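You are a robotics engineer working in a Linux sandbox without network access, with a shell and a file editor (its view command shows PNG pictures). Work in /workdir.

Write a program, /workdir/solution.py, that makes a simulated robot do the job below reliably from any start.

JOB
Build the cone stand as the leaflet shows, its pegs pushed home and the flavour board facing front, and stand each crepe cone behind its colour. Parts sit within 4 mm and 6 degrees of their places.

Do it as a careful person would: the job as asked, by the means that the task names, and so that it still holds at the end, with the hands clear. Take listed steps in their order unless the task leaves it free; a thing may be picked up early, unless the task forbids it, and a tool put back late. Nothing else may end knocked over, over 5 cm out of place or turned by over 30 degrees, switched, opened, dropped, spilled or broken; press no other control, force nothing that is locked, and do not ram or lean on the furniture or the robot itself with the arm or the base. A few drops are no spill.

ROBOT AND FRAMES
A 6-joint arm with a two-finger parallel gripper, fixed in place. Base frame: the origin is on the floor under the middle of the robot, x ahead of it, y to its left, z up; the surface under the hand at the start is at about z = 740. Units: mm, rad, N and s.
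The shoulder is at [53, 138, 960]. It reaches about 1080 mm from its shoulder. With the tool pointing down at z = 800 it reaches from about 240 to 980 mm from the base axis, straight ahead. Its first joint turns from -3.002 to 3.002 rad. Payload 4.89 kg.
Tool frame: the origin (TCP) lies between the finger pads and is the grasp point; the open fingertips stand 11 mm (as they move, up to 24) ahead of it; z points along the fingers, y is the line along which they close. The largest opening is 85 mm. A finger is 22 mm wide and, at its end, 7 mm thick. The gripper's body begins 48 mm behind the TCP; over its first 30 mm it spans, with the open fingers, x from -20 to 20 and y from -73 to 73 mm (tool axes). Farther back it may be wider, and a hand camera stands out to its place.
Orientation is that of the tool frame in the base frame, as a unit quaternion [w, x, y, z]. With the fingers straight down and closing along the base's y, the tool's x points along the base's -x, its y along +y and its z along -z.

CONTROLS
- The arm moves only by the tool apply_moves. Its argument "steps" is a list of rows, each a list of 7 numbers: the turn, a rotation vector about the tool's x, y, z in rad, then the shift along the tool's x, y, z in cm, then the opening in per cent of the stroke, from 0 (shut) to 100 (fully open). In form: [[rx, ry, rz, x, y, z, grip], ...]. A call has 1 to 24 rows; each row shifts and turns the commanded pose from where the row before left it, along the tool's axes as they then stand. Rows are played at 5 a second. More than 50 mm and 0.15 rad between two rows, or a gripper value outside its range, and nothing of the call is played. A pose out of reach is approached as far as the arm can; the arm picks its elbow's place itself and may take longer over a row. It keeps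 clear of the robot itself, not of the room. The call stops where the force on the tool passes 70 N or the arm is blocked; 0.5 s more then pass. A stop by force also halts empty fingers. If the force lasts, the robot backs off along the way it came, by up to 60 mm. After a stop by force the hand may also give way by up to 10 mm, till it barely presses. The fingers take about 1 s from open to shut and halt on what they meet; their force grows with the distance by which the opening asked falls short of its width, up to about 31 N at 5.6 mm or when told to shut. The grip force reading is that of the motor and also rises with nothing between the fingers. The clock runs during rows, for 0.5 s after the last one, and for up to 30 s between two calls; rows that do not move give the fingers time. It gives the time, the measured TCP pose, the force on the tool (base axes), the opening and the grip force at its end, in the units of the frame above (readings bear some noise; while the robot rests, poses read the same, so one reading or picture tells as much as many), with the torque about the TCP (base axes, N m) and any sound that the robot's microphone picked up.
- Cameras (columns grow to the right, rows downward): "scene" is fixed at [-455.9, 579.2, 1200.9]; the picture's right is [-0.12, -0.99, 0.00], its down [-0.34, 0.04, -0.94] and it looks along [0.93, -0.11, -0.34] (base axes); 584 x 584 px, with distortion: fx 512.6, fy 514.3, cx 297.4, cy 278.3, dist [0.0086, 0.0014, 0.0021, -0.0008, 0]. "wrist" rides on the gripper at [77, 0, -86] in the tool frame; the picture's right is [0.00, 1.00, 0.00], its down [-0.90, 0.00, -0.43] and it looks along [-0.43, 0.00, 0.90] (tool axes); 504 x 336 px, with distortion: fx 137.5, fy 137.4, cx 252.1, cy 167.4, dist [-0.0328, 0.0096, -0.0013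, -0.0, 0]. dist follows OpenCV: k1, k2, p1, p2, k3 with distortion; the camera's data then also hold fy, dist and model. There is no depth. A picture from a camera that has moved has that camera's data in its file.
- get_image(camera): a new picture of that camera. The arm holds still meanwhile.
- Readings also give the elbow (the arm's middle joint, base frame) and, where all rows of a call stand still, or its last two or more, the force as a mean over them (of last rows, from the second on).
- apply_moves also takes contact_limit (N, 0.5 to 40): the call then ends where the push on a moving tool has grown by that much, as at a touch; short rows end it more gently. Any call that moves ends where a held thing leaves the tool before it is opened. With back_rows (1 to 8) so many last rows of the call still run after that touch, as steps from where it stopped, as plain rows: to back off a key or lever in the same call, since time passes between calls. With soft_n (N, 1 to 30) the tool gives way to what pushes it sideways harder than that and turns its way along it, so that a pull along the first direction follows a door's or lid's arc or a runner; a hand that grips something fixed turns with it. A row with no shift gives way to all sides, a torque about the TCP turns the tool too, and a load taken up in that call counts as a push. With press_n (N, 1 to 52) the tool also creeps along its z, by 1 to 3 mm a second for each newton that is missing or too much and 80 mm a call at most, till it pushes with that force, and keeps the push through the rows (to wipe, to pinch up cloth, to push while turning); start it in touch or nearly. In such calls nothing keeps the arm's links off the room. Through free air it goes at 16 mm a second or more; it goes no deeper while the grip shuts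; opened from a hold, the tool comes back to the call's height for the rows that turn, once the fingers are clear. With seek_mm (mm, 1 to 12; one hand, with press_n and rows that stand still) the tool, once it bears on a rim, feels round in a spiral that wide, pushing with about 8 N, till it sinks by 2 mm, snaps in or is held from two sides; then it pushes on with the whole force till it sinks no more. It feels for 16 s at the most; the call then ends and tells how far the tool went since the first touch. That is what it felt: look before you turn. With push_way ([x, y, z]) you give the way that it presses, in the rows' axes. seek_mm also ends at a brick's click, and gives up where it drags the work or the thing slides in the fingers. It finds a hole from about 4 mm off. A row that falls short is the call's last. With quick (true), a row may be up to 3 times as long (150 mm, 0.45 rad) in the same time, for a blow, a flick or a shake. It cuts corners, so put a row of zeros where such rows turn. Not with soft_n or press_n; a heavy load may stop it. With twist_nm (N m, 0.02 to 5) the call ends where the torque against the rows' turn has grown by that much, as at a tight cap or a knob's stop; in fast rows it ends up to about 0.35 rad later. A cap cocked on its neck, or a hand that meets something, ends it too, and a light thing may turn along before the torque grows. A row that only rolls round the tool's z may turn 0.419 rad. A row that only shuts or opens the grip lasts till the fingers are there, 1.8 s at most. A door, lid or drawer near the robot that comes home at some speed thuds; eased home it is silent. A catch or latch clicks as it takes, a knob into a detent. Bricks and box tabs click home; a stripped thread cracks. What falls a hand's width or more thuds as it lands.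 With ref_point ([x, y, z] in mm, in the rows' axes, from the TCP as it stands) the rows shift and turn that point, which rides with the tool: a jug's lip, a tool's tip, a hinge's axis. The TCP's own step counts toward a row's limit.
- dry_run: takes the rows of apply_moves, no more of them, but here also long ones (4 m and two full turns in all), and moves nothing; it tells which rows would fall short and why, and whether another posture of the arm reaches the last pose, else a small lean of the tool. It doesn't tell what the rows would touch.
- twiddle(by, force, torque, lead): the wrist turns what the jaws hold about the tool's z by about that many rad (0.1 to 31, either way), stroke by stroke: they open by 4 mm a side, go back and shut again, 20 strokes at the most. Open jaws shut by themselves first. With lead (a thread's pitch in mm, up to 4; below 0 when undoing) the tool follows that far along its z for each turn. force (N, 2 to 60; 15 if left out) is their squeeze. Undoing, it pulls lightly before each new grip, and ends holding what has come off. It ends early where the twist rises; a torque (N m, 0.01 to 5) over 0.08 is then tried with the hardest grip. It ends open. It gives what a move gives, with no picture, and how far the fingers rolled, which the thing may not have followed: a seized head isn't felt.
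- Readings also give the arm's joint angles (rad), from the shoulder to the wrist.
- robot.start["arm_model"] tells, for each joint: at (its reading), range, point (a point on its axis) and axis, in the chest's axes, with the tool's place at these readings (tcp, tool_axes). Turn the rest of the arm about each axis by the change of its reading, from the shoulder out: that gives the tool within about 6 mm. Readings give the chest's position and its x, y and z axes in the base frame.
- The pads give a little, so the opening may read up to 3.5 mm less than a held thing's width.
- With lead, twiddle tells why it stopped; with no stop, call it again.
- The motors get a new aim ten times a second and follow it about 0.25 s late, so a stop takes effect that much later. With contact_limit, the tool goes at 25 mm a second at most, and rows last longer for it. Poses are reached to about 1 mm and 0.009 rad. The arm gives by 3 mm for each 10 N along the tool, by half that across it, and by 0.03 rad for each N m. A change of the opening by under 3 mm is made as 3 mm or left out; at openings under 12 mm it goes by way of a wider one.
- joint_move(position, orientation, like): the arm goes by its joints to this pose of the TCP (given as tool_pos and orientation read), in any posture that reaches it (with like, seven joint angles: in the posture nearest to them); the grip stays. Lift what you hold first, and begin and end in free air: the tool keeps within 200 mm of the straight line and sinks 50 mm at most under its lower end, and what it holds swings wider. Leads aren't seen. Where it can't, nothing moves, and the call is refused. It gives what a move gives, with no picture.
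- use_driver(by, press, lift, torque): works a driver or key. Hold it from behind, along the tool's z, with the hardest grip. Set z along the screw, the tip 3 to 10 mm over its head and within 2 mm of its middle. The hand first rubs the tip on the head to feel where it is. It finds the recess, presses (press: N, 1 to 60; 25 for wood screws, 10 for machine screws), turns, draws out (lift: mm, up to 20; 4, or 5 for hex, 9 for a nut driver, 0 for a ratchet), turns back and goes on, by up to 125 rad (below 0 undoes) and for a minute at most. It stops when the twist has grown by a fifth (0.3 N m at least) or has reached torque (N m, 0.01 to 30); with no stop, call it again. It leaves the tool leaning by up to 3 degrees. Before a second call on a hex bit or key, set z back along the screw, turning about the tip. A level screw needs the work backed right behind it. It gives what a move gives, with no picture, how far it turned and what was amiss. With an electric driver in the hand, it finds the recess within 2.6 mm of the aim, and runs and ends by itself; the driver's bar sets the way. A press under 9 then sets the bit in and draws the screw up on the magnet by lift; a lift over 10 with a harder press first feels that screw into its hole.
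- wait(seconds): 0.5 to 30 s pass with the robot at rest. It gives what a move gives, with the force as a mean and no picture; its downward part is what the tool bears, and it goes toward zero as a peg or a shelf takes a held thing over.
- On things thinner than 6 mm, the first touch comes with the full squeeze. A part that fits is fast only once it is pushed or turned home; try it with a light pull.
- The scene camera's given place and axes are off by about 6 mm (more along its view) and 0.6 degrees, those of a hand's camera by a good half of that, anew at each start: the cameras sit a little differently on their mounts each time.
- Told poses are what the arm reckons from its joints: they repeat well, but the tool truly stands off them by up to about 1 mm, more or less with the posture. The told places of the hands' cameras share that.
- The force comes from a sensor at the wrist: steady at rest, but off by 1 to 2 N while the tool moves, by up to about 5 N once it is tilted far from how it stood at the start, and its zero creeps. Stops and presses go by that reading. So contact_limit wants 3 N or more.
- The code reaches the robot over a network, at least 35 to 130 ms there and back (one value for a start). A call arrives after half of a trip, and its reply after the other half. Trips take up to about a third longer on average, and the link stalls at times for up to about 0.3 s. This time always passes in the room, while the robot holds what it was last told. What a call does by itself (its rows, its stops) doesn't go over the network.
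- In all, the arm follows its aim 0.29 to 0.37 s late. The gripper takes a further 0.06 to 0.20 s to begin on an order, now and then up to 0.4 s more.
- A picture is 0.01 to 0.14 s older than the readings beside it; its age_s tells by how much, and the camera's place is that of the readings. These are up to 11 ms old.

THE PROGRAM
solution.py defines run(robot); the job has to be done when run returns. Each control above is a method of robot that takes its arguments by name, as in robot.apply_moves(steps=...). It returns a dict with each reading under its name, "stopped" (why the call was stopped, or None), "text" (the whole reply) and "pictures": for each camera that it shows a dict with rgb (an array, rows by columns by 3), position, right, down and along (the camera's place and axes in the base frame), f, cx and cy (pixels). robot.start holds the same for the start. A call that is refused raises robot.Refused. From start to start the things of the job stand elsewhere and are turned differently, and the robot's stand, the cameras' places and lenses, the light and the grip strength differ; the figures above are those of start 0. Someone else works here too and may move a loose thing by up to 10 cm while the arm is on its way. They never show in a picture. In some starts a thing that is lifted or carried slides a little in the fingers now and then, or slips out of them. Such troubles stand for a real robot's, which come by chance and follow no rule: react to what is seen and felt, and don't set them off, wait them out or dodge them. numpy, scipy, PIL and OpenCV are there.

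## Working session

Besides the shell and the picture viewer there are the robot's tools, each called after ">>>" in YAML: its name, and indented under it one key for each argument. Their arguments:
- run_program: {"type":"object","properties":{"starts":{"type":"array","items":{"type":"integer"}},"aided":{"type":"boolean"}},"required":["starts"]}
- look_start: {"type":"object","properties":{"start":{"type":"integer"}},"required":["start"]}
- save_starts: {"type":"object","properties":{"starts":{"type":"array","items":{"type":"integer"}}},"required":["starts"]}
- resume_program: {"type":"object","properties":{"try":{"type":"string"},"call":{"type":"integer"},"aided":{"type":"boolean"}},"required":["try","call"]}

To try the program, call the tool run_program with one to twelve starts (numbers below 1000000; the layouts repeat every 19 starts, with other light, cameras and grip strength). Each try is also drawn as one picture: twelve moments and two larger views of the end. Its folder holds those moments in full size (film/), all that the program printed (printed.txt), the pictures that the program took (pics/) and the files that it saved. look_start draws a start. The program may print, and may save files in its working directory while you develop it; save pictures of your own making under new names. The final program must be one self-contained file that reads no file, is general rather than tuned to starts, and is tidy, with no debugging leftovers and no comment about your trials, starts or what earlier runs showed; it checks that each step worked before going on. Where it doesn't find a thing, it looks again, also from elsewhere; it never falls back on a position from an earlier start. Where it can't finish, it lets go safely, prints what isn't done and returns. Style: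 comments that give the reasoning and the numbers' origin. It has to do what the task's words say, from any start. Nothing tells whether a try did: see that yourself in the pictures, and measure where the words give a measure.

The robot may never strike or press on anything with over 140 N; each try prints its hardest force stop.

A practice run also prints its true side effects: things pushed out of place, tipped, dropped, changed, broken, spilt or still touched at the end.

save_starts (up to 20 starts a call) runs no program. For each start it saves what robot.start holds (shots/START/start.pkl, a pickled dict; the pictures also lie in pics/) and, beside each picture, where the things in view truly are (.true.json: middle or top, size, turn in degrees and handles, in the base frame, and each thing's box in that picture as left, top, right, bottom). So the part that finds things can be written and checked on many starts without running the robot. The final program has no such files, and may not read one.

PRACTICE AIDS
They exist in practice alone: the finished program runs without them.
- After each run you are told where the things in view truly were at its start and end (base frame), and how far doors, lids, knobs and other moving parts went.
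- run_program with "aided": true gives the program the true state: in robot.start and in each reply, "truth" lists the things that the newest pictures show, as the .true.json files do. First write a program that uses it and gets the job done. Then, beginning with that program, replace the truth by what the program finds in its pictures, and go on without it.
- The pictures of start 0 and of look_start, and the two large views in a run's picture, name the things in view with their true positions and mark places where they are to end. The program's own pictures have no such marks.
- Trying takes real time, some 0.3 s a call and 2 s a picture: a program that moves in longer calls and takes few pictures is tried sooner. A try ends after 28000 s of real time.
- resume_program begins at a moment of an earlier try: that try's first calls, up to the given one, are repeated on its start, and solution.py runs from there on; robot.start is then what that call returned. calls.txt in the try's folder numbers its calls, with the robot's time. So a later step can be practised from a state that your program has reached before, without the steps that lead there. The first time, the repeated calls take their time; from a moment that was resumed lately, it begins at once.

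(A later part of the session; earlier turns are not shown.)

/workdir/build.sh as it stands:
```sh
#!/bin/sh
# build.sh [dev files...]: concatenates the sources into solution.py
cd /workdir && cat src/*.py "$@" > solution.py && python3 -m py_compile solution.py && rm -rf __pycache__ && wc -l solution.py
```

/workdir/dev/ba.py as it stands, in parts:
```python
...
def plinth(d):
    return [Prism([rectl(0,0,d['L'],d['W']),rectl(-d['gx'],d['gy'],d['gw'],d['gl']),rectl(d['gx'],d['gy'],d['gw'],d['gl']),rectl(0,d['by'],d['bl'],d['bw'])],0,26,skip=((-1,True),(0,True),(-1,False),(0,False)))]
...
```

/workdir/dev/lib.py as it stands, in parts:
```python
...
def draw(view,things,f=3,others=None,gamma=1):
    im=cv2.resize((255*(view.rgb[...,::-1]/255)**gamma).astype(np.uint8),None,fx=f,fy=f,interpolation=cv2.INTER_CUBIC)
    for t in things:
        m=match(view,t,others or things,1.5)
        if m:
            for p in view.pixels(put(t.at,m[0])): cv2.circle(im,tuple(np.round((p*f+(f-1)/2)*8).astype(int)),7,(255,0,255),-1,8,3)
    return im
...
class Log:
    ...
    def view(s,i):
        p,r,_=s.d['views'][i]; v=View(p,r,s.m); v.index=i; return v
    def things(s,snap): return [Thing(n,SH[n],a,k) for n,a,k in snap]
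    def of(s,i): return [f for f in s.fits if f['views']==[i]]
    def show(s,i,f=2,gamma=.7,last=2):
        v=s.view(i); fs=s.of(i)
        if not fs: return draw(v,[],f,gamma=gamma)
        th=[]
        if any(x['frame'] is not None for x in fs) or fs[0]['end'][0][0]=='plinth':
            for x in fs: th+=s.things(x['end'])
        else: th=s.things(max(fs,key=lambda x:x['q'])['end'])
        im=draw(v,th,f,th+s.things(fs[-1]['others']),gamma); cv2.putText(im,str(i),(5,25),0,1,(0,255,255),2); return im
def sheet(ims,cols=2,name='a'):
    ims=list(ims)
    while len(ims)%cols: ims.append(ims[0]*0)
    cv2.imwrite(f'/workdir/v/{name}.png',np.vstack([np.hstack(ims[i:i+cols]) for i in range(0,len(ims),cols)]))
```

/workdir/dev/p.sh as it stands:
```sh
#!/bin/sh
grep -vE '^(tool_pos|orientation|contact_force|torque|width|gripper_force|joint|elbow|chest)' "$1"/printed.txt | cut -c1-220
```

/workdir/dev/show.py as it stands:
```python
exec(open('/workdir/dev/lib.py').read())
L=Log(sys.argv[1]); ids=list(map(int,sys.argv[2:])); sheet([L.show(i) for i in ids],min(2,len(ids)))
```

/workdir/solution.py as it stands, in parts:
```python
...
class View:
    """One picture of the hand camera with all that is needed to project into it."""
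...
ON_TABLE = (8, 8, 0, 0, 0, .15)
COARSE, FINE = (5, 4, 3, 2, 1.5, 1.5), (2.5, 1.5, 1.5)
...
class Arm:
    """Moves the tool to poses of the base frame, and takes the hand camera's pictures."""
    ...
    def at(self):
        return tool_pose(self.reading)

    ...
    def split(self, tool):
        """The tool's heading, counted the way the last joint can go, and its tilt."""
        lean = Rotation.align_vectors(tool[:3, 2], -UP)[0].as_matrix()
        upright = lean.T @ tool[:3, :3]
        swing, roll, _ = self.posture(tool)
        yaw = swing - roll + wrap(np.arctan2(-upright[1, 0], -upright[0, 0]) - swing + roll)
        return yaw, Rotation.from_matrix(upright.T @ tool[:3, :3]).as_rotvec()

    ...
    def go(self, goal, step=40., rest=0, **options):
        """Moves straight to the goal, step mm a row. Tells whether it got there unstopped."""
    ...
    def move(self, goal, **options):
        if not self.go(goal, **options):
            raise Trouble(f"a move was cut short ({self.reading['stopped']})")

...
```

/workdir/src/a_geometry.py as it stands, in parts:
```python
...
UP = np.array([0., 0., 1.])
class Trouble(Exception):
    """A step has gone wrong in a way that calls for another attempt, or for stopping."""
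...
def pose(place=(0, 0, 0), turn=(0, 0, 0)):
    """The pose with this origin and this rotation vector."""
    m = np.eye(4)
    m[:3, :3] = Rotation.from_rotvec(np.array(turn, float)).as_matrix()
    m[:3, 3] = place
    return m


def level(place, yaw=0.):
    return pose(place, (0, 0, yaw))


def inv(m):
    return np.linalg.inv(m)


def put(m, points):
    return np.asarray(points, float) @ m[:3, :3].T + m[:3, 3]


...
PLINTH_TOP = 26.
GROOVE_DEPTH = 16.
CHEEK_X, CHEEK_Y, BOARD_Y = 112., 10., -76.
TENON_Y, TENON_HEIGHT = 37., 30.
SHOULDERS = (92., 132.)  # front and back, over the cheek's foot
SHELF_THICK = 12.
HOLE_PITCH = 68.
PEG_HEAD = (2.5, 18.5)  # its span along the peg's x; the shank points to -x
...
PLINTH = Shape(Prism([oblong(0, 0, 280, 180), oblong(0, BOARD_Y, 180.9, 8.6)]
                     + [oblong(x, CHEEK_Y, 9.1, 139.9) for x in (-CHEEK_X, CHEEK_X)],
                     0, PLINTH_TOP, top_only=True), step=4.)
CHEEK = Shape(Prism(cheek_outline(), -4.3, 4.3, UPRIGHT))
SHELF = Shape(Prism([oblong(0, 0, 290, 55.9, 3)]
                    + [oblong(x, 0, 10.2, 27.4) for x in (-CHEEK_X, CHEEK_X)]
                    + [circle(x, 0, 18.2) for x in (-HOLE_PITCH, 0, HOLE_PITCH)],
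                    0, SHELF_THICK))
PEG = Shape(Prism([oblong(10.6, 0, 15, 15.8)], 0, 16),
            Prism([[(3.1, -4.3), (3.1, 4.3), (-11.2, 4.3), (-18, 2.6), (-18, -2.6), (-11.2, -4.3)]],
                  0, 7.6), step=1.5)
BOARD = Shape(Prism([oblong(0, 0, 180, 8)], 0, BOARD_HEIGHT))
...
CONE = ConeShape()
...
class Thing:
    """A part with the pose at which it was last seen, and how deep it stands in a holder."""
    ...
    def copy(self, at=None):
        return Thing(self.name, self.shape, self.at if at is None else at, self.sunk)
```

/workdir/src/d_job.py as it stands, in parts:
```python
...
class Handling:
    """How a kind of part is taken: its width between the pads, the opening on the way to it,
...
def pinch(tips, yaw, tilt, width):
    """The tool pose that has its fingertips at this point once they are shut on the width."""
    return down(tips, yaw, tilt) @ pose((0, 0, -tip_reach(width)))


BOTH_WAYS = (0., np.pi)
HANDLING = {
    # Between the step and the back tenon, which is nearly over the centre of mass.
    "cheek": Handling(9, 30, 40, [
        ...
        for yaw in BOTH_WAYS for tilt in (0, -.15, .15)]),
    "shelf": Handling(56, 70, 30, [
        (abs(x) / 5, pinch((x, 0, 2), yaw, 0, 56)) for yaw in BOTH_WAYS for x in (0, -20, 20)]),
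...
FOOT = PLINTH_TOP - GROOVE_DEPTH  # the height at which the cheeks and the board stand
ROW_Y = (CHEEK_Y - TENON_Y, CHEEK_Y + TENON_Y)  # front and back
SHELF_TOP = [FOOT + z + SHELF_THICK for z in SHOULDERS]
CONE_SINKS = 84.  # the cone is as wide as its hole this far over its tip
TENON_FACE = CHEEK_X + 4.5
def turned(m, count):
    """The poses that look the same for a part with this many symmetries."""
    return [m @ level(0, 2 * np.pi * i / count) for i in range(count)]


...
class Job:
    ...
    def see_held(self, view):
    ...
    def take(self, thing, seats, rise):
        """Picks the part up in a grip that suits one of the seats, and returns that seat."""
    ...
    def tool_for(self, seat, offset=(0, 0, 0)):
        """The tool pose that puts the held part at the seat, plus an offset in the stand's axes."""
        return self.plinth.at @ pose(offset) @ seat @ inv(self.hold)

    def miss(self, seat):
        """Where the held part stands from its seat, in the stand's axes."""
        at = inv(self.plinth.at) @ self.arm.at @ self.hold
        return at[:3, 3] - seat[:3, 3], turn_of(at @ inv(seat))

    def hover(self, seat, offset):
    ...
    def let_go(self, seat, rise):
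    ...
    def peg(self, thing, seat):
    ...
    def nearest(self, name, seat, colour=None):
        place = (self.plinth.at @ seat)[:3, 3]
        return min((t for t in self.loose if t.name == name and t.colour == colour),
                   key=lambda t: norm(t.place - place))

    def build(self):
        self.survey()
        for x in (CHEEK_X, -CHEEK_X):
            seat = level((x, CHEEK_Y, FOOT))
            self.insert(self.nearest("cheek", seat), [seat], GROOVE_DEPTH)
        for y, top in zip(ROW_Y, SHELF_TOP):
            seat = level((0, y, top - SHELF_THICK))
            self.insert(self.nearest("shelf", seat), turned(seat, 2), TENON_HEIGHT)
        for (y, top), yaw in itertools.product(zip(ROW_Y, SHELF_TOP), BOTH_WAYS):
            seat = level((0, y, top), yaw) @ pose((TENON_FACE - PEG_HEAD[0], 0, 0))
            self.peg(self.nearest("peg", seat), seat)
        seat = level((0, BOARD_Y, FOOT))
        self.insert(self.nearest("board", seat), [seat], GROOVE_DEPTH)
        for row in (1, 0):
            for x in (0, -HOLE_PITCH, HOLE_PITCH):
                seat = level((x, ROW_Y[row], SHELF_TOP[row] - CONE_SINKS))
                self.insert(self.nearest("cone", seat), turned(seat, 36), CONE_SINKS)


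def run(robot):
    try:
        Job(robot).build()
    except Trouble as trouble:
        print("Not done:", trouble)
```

View /workdir/v/a.png

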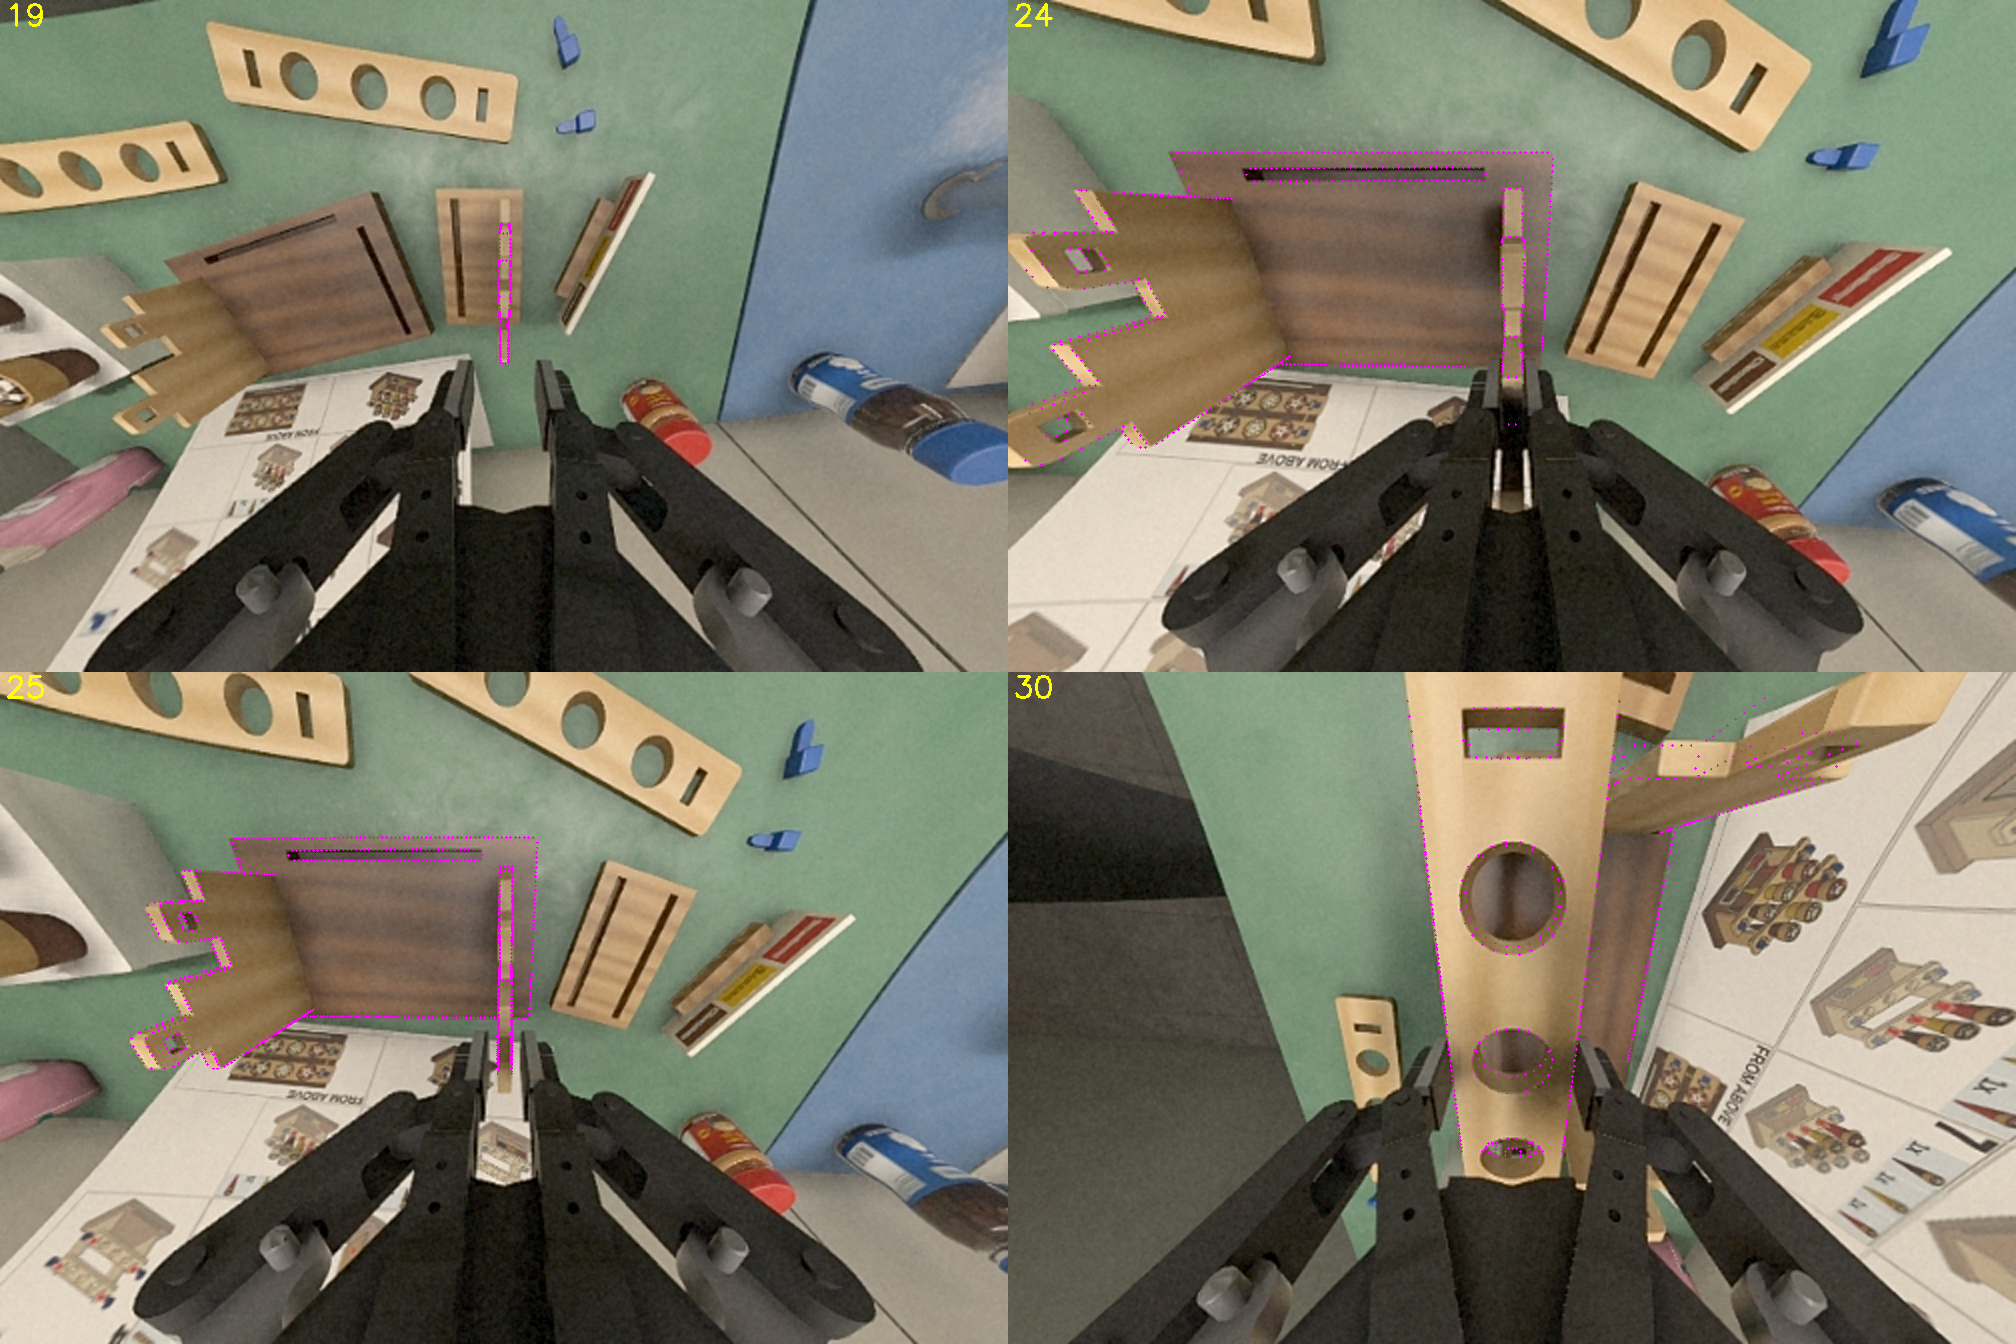

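```bash
cd /workdir
sed -i 's/^GROOVE_DEPTH = 16\./GROOVE_DEPTH = 18./' src/a_geometry.py
python3 - <<'E'
s=open('/workdir/src/d_job.py').read()
a=s.index('    # Between the step and'); b=s.index('    "shelf": Handling')
s=s[:a]+'''    # By a tenon, with the camera beyond that end, from where it sees down to the foot.
    "cheek": Handling(9, 30, 40, [
        (abs(tilt) * 60, pinch((0, side * TENON_Y, z - 4), -side * np.pi / 2, tilt, 9))
        for side, z in zip((-1, 1), SHOULDERS) for tilt in (0, -.15, .15)]),
'''+s[b:]
a=s.index('    def build(self):'); b=s.index('def run(robot)')
s=s[:a]+'''    def steps(self):
        for x in (CHEEK_X, -CHEEK_X):
            yield "cheek", [level((x, CHEEK_Y, FOOT))]
        for y, top in zip(ROW_Y, SHELF_TOP):
            yield "shelf", turned(level((0, y, top - SHELF_THICK)), 2)
        for (y, top), yaw in itertools.product(zip(ROW_Y, SHELF_TOP), BOTH_WAYS):
            yield "peg", [level((0, y, top), yaw) @ pose((TENON_FACE - PEG_HEAD[0], 0, 0))]
        yield "board", [level((0, BOARD_Y, FOOT))]
        for row, x in itertools.product((1, 0), (0, -HOLE_PITCH, HOLE_PITCH)):
            yield "cone", turned(level((x, ROW_Y[row], SHELF_TOP[row] - CONE_SINKS)), 36)

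    def do(self, name, seats):
        thing = self.nearest(name, seats[0])
        if name == "peg":
            self.peg(thing, seats[0])
        else:
            self.insert(thing, seats, {"shelf": TENON_HEIGHT, "cone": CONE_SINKS}.get(name, 18))

    def build(self):
        self.survey()
        for name, seats in list(self.steps())[len(self.built):]:
            self.do(name, seats)


'''+s[b:]
open('/workdir/src/d_job.py','w').write(s)
E
cat > dev/hook.py <<'E'


# ---- development hooks (not part of the final program)
import pickle, time, traceback, base64
np.set_printoptions(suppress=True, precision=3, linewidth=200)
LOG = {'views': [], 'fits': [], 'points': []}
STATE = None; CALLS = [0]; JOB = []
class Proxy:
    def __init__(s, r): s.r = r; s.Refused = r.Refused; s.start = STATE['start'] if STATE else r.start
    def __getattr__(s, n):
        def f(**k):
            CALLS[0] += 1; return getattr(s.r, n)(**k)
        return f
_look, _fit, _run = Arm.look, fit, run
_SH = {'plinth': PLINTH, 'cheek': CHEEK, 'shelf': SHELF, 'peg': PEG, 'board': BOARD, 'cone': CONE}
def _snap(ts): return [(t.name, t.at.copy(), t.sunk) for t in ts if t is not None]
def _plain(r): return {k: x for k, x in r.items() if k not in ('truth', 'pictures')}
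def _enc(x):
    if isinstance(x, Thing): return ('T', {k: v for k, v in x.__dict__.items() if k != 'shape'})
    if isinstance(x, list): return [_enc(y) for y in x]
    return x
def _dec(x):
    if isinstance(x, tuple) and x and isinstance(x[0], str) and x[0] == 'T':
        t = Thing(x[1]['name'], _SH[x[1]['name']], None); t.__dict__.update(x[1]); return t
    if isinstance(x, list): return [_dec(y) for y in x]
    return x
def checkpoint(job, tag):
    a = job.arm
    LOG['points'].append(dict(tag=tag, call=CALLS[0], start=_plain(a.robot.start), mount=dict(a.mount.__dict__), aim=a.aim, opening=a.opening, reading=_plain(a.reading),
                              job={k: _enc(v) for k, v in job.__dict__.items() if k != 'arm'}))
    print('\n== point', len(LOG['points']) - 1, tag, 'call', CALLS[0])
_survey, _do, _init = Job.survey, Job.do, Job.__init__
def __init__(self, robot):
    _init(self, robot); JOB.append(self)
    if STATE:
        a = self.arm; a.mount.__dict__.update(STATE['mount']); a.aim, a.opening, a.reading = STATE['aim'], STATE['opening'], STATE['reading']
        self.__dict__.update({k: _dec(v) for k, v in STATE['job'].items()}); CALLS[0] = STATE['call']
def survey(self, *a):
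    if not STATE: _survey(self, *a)
def do(self, name, *a):
    checkpoint(self, name); return _do(self, name, *a)
Job.__init__, Job.survey, Job.do = __init__, survey, do
def look(self):
    r = self.robot.get_image(camera='wrist')
    v = View(r['pictures']['wrist'], self.reading, self.mount); v.index = len(LOG['views'])
    LOG['views'].append((r['pictures']['wrist'], _plain(self.reading), r.get('truth')))
    LOG['mount'] = self.mount
    print('  #%d t=%.0f' % (v.index, self.reading['time_s']), end='')
    return v
Arm.look = look
def fit(group, views, others=(), leeway=ON_TABLE, reaches=COARSE, frame=None):
    a = _snap(group); q = _fit(group, views, others, leeway, reaches, frame)
    LOG['fits'].append(dict(views=[v.index for v in views], start=a, end=_snap(group), others=_snap(others), leeway=leeway, reaches=reaches, frame=frame, q=q))
    return q
def run(robot):
    t0 = time.process_time()
    try: _run(Proxy(robot))
    except Exception: print(traceback.format_exc())
    finally:
        if 'mount' in LOG: LOG['mount'] = dict(LOG['mount'].__dict__)
        pickle.dump(LOG, open('log.pkl', 'wb')); print('cpu %.0f' % (time.process_time() - t0))
E
cat > dev/res.py <<'E'
import pickle,glob,sys,base64
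f=glob.glob(f'/workdir/runs/{sys.argv[1]}*/log.pkl')[0]
p=pickle.load(open(f,'rb'))['points'][int(sys.argv[2])]
open('/workdir/dev/state.py','w').write('\nSTATE = pickle.loads(base64.b64decode(%r))\n'%base64.b64encode(pickle.dumps(p)))
print(f.split('/')[-2],'call',p['call'],p['tag'])
E
cat > dev/ex4.py <<'E'

def insert(self, thing, seats, depth):
    arm = self.arm
    seat = self.take(thing, seats, depth + 10)
    self.hover(seat, (depth + 10) * UP)
    for i in range(3):
        arm.robot.wait(seconds=5); self.see_held(self.look())
    checkpoint(self, 'hover')
    end = np.sign(put(inv(self.hold), [0, 0, 0])[1])
    corner = np.array([0, 70 * end, 0])
    def leaning(off): return pose(off) @ seat @ pose(corner, (-end * .06, 0, 0)) @ pose(-corner)
    def where(): return put(inv(self.plinth.at) @ arm.at @ self.hold, corner) - put(seat, corner)
    for dx in (-1.2, -.9, -.6, -.3, 0, .3, .6, .9, 1.2):
        arm.move(self.tool_for(leaning((dx, -3 * end, 28))), step=10)
        arm.move(self.tool_for(leaning((dx, -3 * end, 21))), step=4)
        w = where()
        ok = arm.go(self.tool_for(leaning((dx, -3 * end, 13))), step=2, contact_limit=3)
        print('dx', dx, w, ok, where(), arm.force)
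    for dy in (-1.2, -.9, -.6, -.3, 0, .3, .6, .9, 1.2):
        arm.move(self.tool_for(leaning((0, dy * end, 28))), step=10)
        arm.move(self.tool_for(leaning((0, dy * end, 21))), step=4)
        w = where()
        ok = arm.go(self.tool_for(leaning((0, dy * end, 13))), step=2, contact_limit=3)
        print('dy', dy, w, ok, where(), arm.force)
    arm.move(self.tool_for(leaning((0, 0, 28))), step=10)
    self.see_held(self.look())
    arm.move(self.tool_for(leaning((0, -3 * end, 21))), step=4)
    ok = arm.go(self.tool_for(leaning((0, -3 * end, 13))), step=2, contact_limit=3)
    for dx in (1, 2, 3, 0, -1, -2, -3, 0):
        arm.go(self.tool_for(leaning((dx, -3 * end, 13))), step=2, rest=2); print('side', dx, where(), arm.force, arm.reading['torque'])
    for dy in (0, 1, 2):
        arm.go(self.tool_for(leaning((0, dy * end, 13))), step=2, rest=2); print('end', dy, where(), arm.force, arm.reading['torque'])
    ok = arm.go(self.tool_for(seat, (0, 1.5 * end, 12)), step=2, contact_limit=6); print('level', ok, *self.miss(seat), arm.force, arm.reading['torque'])
    ok = arm.go(self.tool_for(seat, (0, 0, -4)), step=2, contact_limit=6); print('down', ok, *self.miss(seat), arm.force, arm.reading['torque'])
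    self.let_go(seat, 60)
    raise Trouble('end of test')
Job.insert = insert
E
./build.sh dev/hook.py dev/ex4.py
```

```text
1224 solution.py
```

>>> run_program:
  starts: [4]
  aided: true

```text
start 4: the program ran to its end; ended at 228 s after 131 calls; force stops 0; side effects: none; picture: runs/008_start4/film.png
truly, at the start (base frame, mm): stand plinth middle [530.0, 400.0, 753.0], turned -40.0 degrees; stand cheek middle [345.0, 584.0, 825.0], turned -55.0 degrees; stand cheek middle [377.0, 538.0, 825.0], turned -55.0 degrees; cone shelf middle [283.0, 376.0, 746.0], turned -62.0 degrees; locking peg middle [144.0, 510.0, 748.0], turned 62.0 degrees; locking peg middle [649.0, -23.0, 748.0], turned 87.0 degrees; red crepe cone middle [789.0, 188.0, 814.0], turned -32.0 degrees; yellow crepe cone middle [811.0, 84.0, 814.0], turned -32.0 degrees; brown crepe cone middle [686.0, 162.0, 814.0], turned -32.0 degrees; cone shelf middle [535.0, 146.0, 746.0], turned 133.0 degrees; locking peg middle [187.0, 562.0, 748.0], turned 137.0 degrees; locking peg middle [568.0, 9.0, 748.0], turned -43.0 degrees; red crepe cone middle [851.0, 148.0, 814.0], turned -32.0 degrees; yellow crepe cone middle [748.0, 123.0, 814.0], turned -32.0 degrees; brown crepe cone middle [726.0, 227.0, 814.0], turned -32.0 degrees; flavour board middle [276.0, 666.0, 773.0], turned 14.0 degrees
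truly, at the end (base frame, mm): stand plinth middle [530.0, 400.0, 753.0], turned -39.0 degrees; stand cheek middle [345.0, 584.0, 825.0], turned -55.0 degrees; stand cheek middle [623.0, 336.0, 829.0], turned -39.0 degrees; cone shelf middle [283.0, 376.0, 746.0], turned -62.0 degrees; locking peg middle [649.0, -23.0, 748.0], turned 87.0 degrees; red crepe cone middle [789.0, 188.0, 814.0], turned -32.0 degrees; yellow crepe cone middle [811.0, 84.0, 814.0], turned -32.0 degrees; brown crepe cone middle [686.0, 162.0, 814.0], turned -32.0 degrees; cone shelf middle [535.0, 146.0, 746.0], turned 133.0 degrees; locking peg middle [187.0, 562.0, 748.0], turned 137.0 degrees; locking peg middle [568.0, 9.0, 748.0], turned -43.0 degrees; red crepe cone middle [851.0, 148.0, 814.0], turned -32.0 degrees; yellow crepe cone middle [748.0, 123.0, 814.0], turned -32.0 degrees; brown crepe cone middle [726.0, 227.0, 814.0], turned -32.0 degrees; flavour board middle [276.0, 666.0, 773.0], turned 14.0 degrees; cone holder middle [768.0, 155.0, 780.0], turned -32.0 degrees
r call 57
dx -1.2 [-1.162  2.703 20.43 ] True [-1.291  2.862 12.682] [ 0.3  0.  -0.4]
dx -0.9 [-0.892  3.259 21.557] True [-0.946  4.118 12.857] [ 0.7 -0.3 -0.3]
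dx -0.6 [ 0.024  3.8   21.327] True [-0.234  3.446 13.076] [ 0.  -0.1 -0.3]
dx -0.3 [-0.097  2.68  21.127] True [-0.29   2.418 13.283] [-1.3  0.4  0. ]
dx 0 [ 0.235  3.687 20.729] True [-0.153  2.879 13.154] [-0.1 -0.1 -0.7]
dx 0.3 [ 0.66   3.672 21.279] False [-0.308  3.276 18.129] [-0.2 -0.3 -0.8]
dx 0.6 [ 0.873  3.058 21.429] False [ 0.328  2.627 19.107] [-0.1 -0.2 -0.1]
dx 0.9 [ 2.336  3.69  22.102] False [ 0.124  2.168 17.911] [ 0.  -0.3 -0.8]
dx 1.2 [ 2.087  3.869 20.68 ] False [ 1.806  3.897 18.88 ] [ 0.1 -0.1  0.7]
dy -1.2 [-0.038  1.156 21.352] False [-0.186  1.76  16.656] [ 0.4  1.  -0.7]
dy -0.9 [-0.139  0.403 22.03 ] False [ 0.203  0.933 17.779] [ 0.5  0.4 -0.2]
dy -0.6 [-0.395  0.547 21.43 ] False [-0.002  0.889 17.98 ] [-0.2  0.  -0.4]
dy -0.3 [ 0.003  0.249 21.38 ] False [-0.168 -0.085 19.182] [ 0.3 -0.2  0.7]
dy 0 [-0.415 -0.415 21.282] False [-0.265 -0.292 19.005] [0.1 0.3 1.1]
dy 0.3 [-0.125  0.192 20.505] False [ 0.465  0.409 18.679] [0.5 0.2 0.8]
dy 0.6 [-0.48  -0.49  20.679] False [-0.029 -0.251 18.679] [0.4 0.5 0.6]
dy 0.9 [-0.389 -1.419 21.481] False [-0.17  -1.37  18.581] [0.  0.  0.3]
dy 1.2 [-0.243 -1.575 20.879] False [-0.165 -1.512 18.479] [-0.4  0.4  0.4]
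  #19 t=200   held 0.65 [-0.71 -0.01 -0.59] [ 0.     0.044 -0.   ]
side 1 [ 0.436  3.382 14.47 ] [-3.9  0.8  3.6] [0.24, 0.31, -0.01]
side 2 [ 0.712  3.591 14.325] [-4.9  1.   4.8] [0.37, 0.36, -0.01]
side 3 [ 0.938  3.643 14.005] [-5.5  1.2  4.9] [0.42, 0.39, -0.01]
side 0 [ 0.625  4.044 14.212] [-4.1 -0.9  4.9] [0.27, 0.16, -0.01]
side -1 [-0.023  4.265 13.191] [-2.7 -0.4  4.2] [0.34, 0.0, 0.0]
side -2 [-0.325  3.651 13.156] [-1.6 -0.6  3.8] [0.26, -0.18, 0.0]
side -3 [-1.035  3.269 13.057] [-0.7 -1.4  3.3] [0.2, -0.24, -0.06]
side 0 [ 0.102  3.055 12.88 ] [-1.9 -0.8  3.6] [0.25, -0.07, 0.0]
end 0 [ 0.135  0.06  11.708] [-0.1  1.5  0.5] [0.27, 0.08, -0.01]
end 1 [ 0.15  -1.078 11.682] [-0.4  1.1  0.5] [0.25, 0.03, 0.0]
end 2 [ 0.101 -3.413 11.683] [-0.6  0.7 -0.8] [0.03, 0.11, -0.01]
level False [ 0.483 -3.964 14.919] [ 0.035 -0.003 -0.002] [-1.4  1.1 -0.1] [0.1, 0.19, 0.0]
down False [ 0.288 -3.845  3.795] [ 0.002 -0.006 -0.003] [0.  0.4 0.8] [-0.06, 0.03, 0.02]
  #20 t=228   stand 0.92 [-0.12 -0.09 -0.47] [ 0.     0.    -0.001]
   placed 0.82 [ 0.45 -0.45  1.15] [ 0.006 -0.003 -0.003]
Not done: end of test
cpu 33
```

```bash
cd /workdir && dev/p.sh runs/008_start4 | head -24
```

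```text
  #0 t=5  #1 t=9  #2 t=13  #3 t=17  #4 t=20  #5 t=25  #6 t=30  #7 t=36  #8 t=43  #9 t=47  #10 t=52calibration [0.68, 0.97]

== point 0 cheek call 34
   plan cheek 0.0
  #11 t=89   spot cheek [0.9  0.88 0.9  0.56] [-1.1  0.6  0. ]
  #12 t=91   spot cheek [0.95 0.95 0.7  0.47] [-0.2  0.   0. ]
   gripped 8.9 30.7 [-0.1 -0.3  0.3]
   lifted 8.9 [-0.3  0.  -1.1]
  #13 t=101   held 0.95 [ 0.49  0.21 -0.05] [ 0.002 -0.004 -0.001]
  #14 t=108   held 0.8 [ 0.41  0.13 -0.76] [ 0.    -0.004 -0.   ]
   stand 0.8 [-0.49 -0.44 -0.09] [0.    0.    0.002]
  #15 t=110   held 0.74 [ 0.41  0.02 -0.77] [-0. -0. -0.]
   stand 0.78 [ 0.33 -0.16  0.18] [ 0.     0.    -0.001]
  #16 t=110   held 0.84 [ 0.07 -0.   -0.52] [-0.002  0.027 -0.   ]
  #17 t=110   held 0.72 [ 0.02 -0.01 -0.06] [-0.002  0.002 -0.   ]
  #18 t=110   held 0.75 [ 0.08 -0.02 -0.2 ] [-0.001  0.    -0.   ]

== point 1 hover call 57
dx -1.2 [-1.162  2.703 20.43 ] True [-1.291  2.862 12.682] [ 0.3  0.  -0.4]
dx -0.9 [-0.892  3.259 21.557] True [-0.946  4.118 12.857] [ 0.7 -0.3 -0.3]
dx -0.6 [ 0.024  3.8   21.327] True [-0.234  3.446 13.076] [ 0.  -0.1 -0.3]
dx -0.3 [-0.097  2.68  21.127] True [-0.29   2.418 13.283] [-1.3  0.4  0. ]
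dx 0 [ 0.235  3.687 20.729] True [-0.153  2.879 13.154] [-0.1 -0.1 -0.7]
dx 0.3 [ 0.66   3.672 21.279] False [-0.308  3.276 18.129] [-0.2 -0.3 -0.8]
```

```bash
cd /workdir && python3 - <<'E'
exec(open('/workdir/dev/lib.py').read())
L=Log('008')
ims=[]
for i in (13,15,16,18,19):
    v=L.view(i); f=[x for x in L.of(i) if x['frame'] is not None][0]; t=L.things(f['end'])
    a=draw(v,[],5,gamma=.7)[200:1100,1160:1360]; b=draw(v,t,5,gamma=.7)[200:1100,1160:1360]
    ims+= [a,b]
    h=inv(v.tool)@t[0].at; print(i,h[:3,3],h[:3,2]*1000)
sheet(ims,10)
E
```

```text
13 [-36.86   0.27 111.62] [   4.61    0.26 -999.99]
15 [-36.54   0.41 109.93] [   9.09    0.55 -999.96]
16 [-33.46   0.6  110.36] [ -18.13   -1.1  -999.83]
18 [-33.16   0.87 110.16] [ -19.97   -3.67 -999.79]
19 [-28.97   0.86 110.93] [ -64.05   -3.57 -997.94]
```

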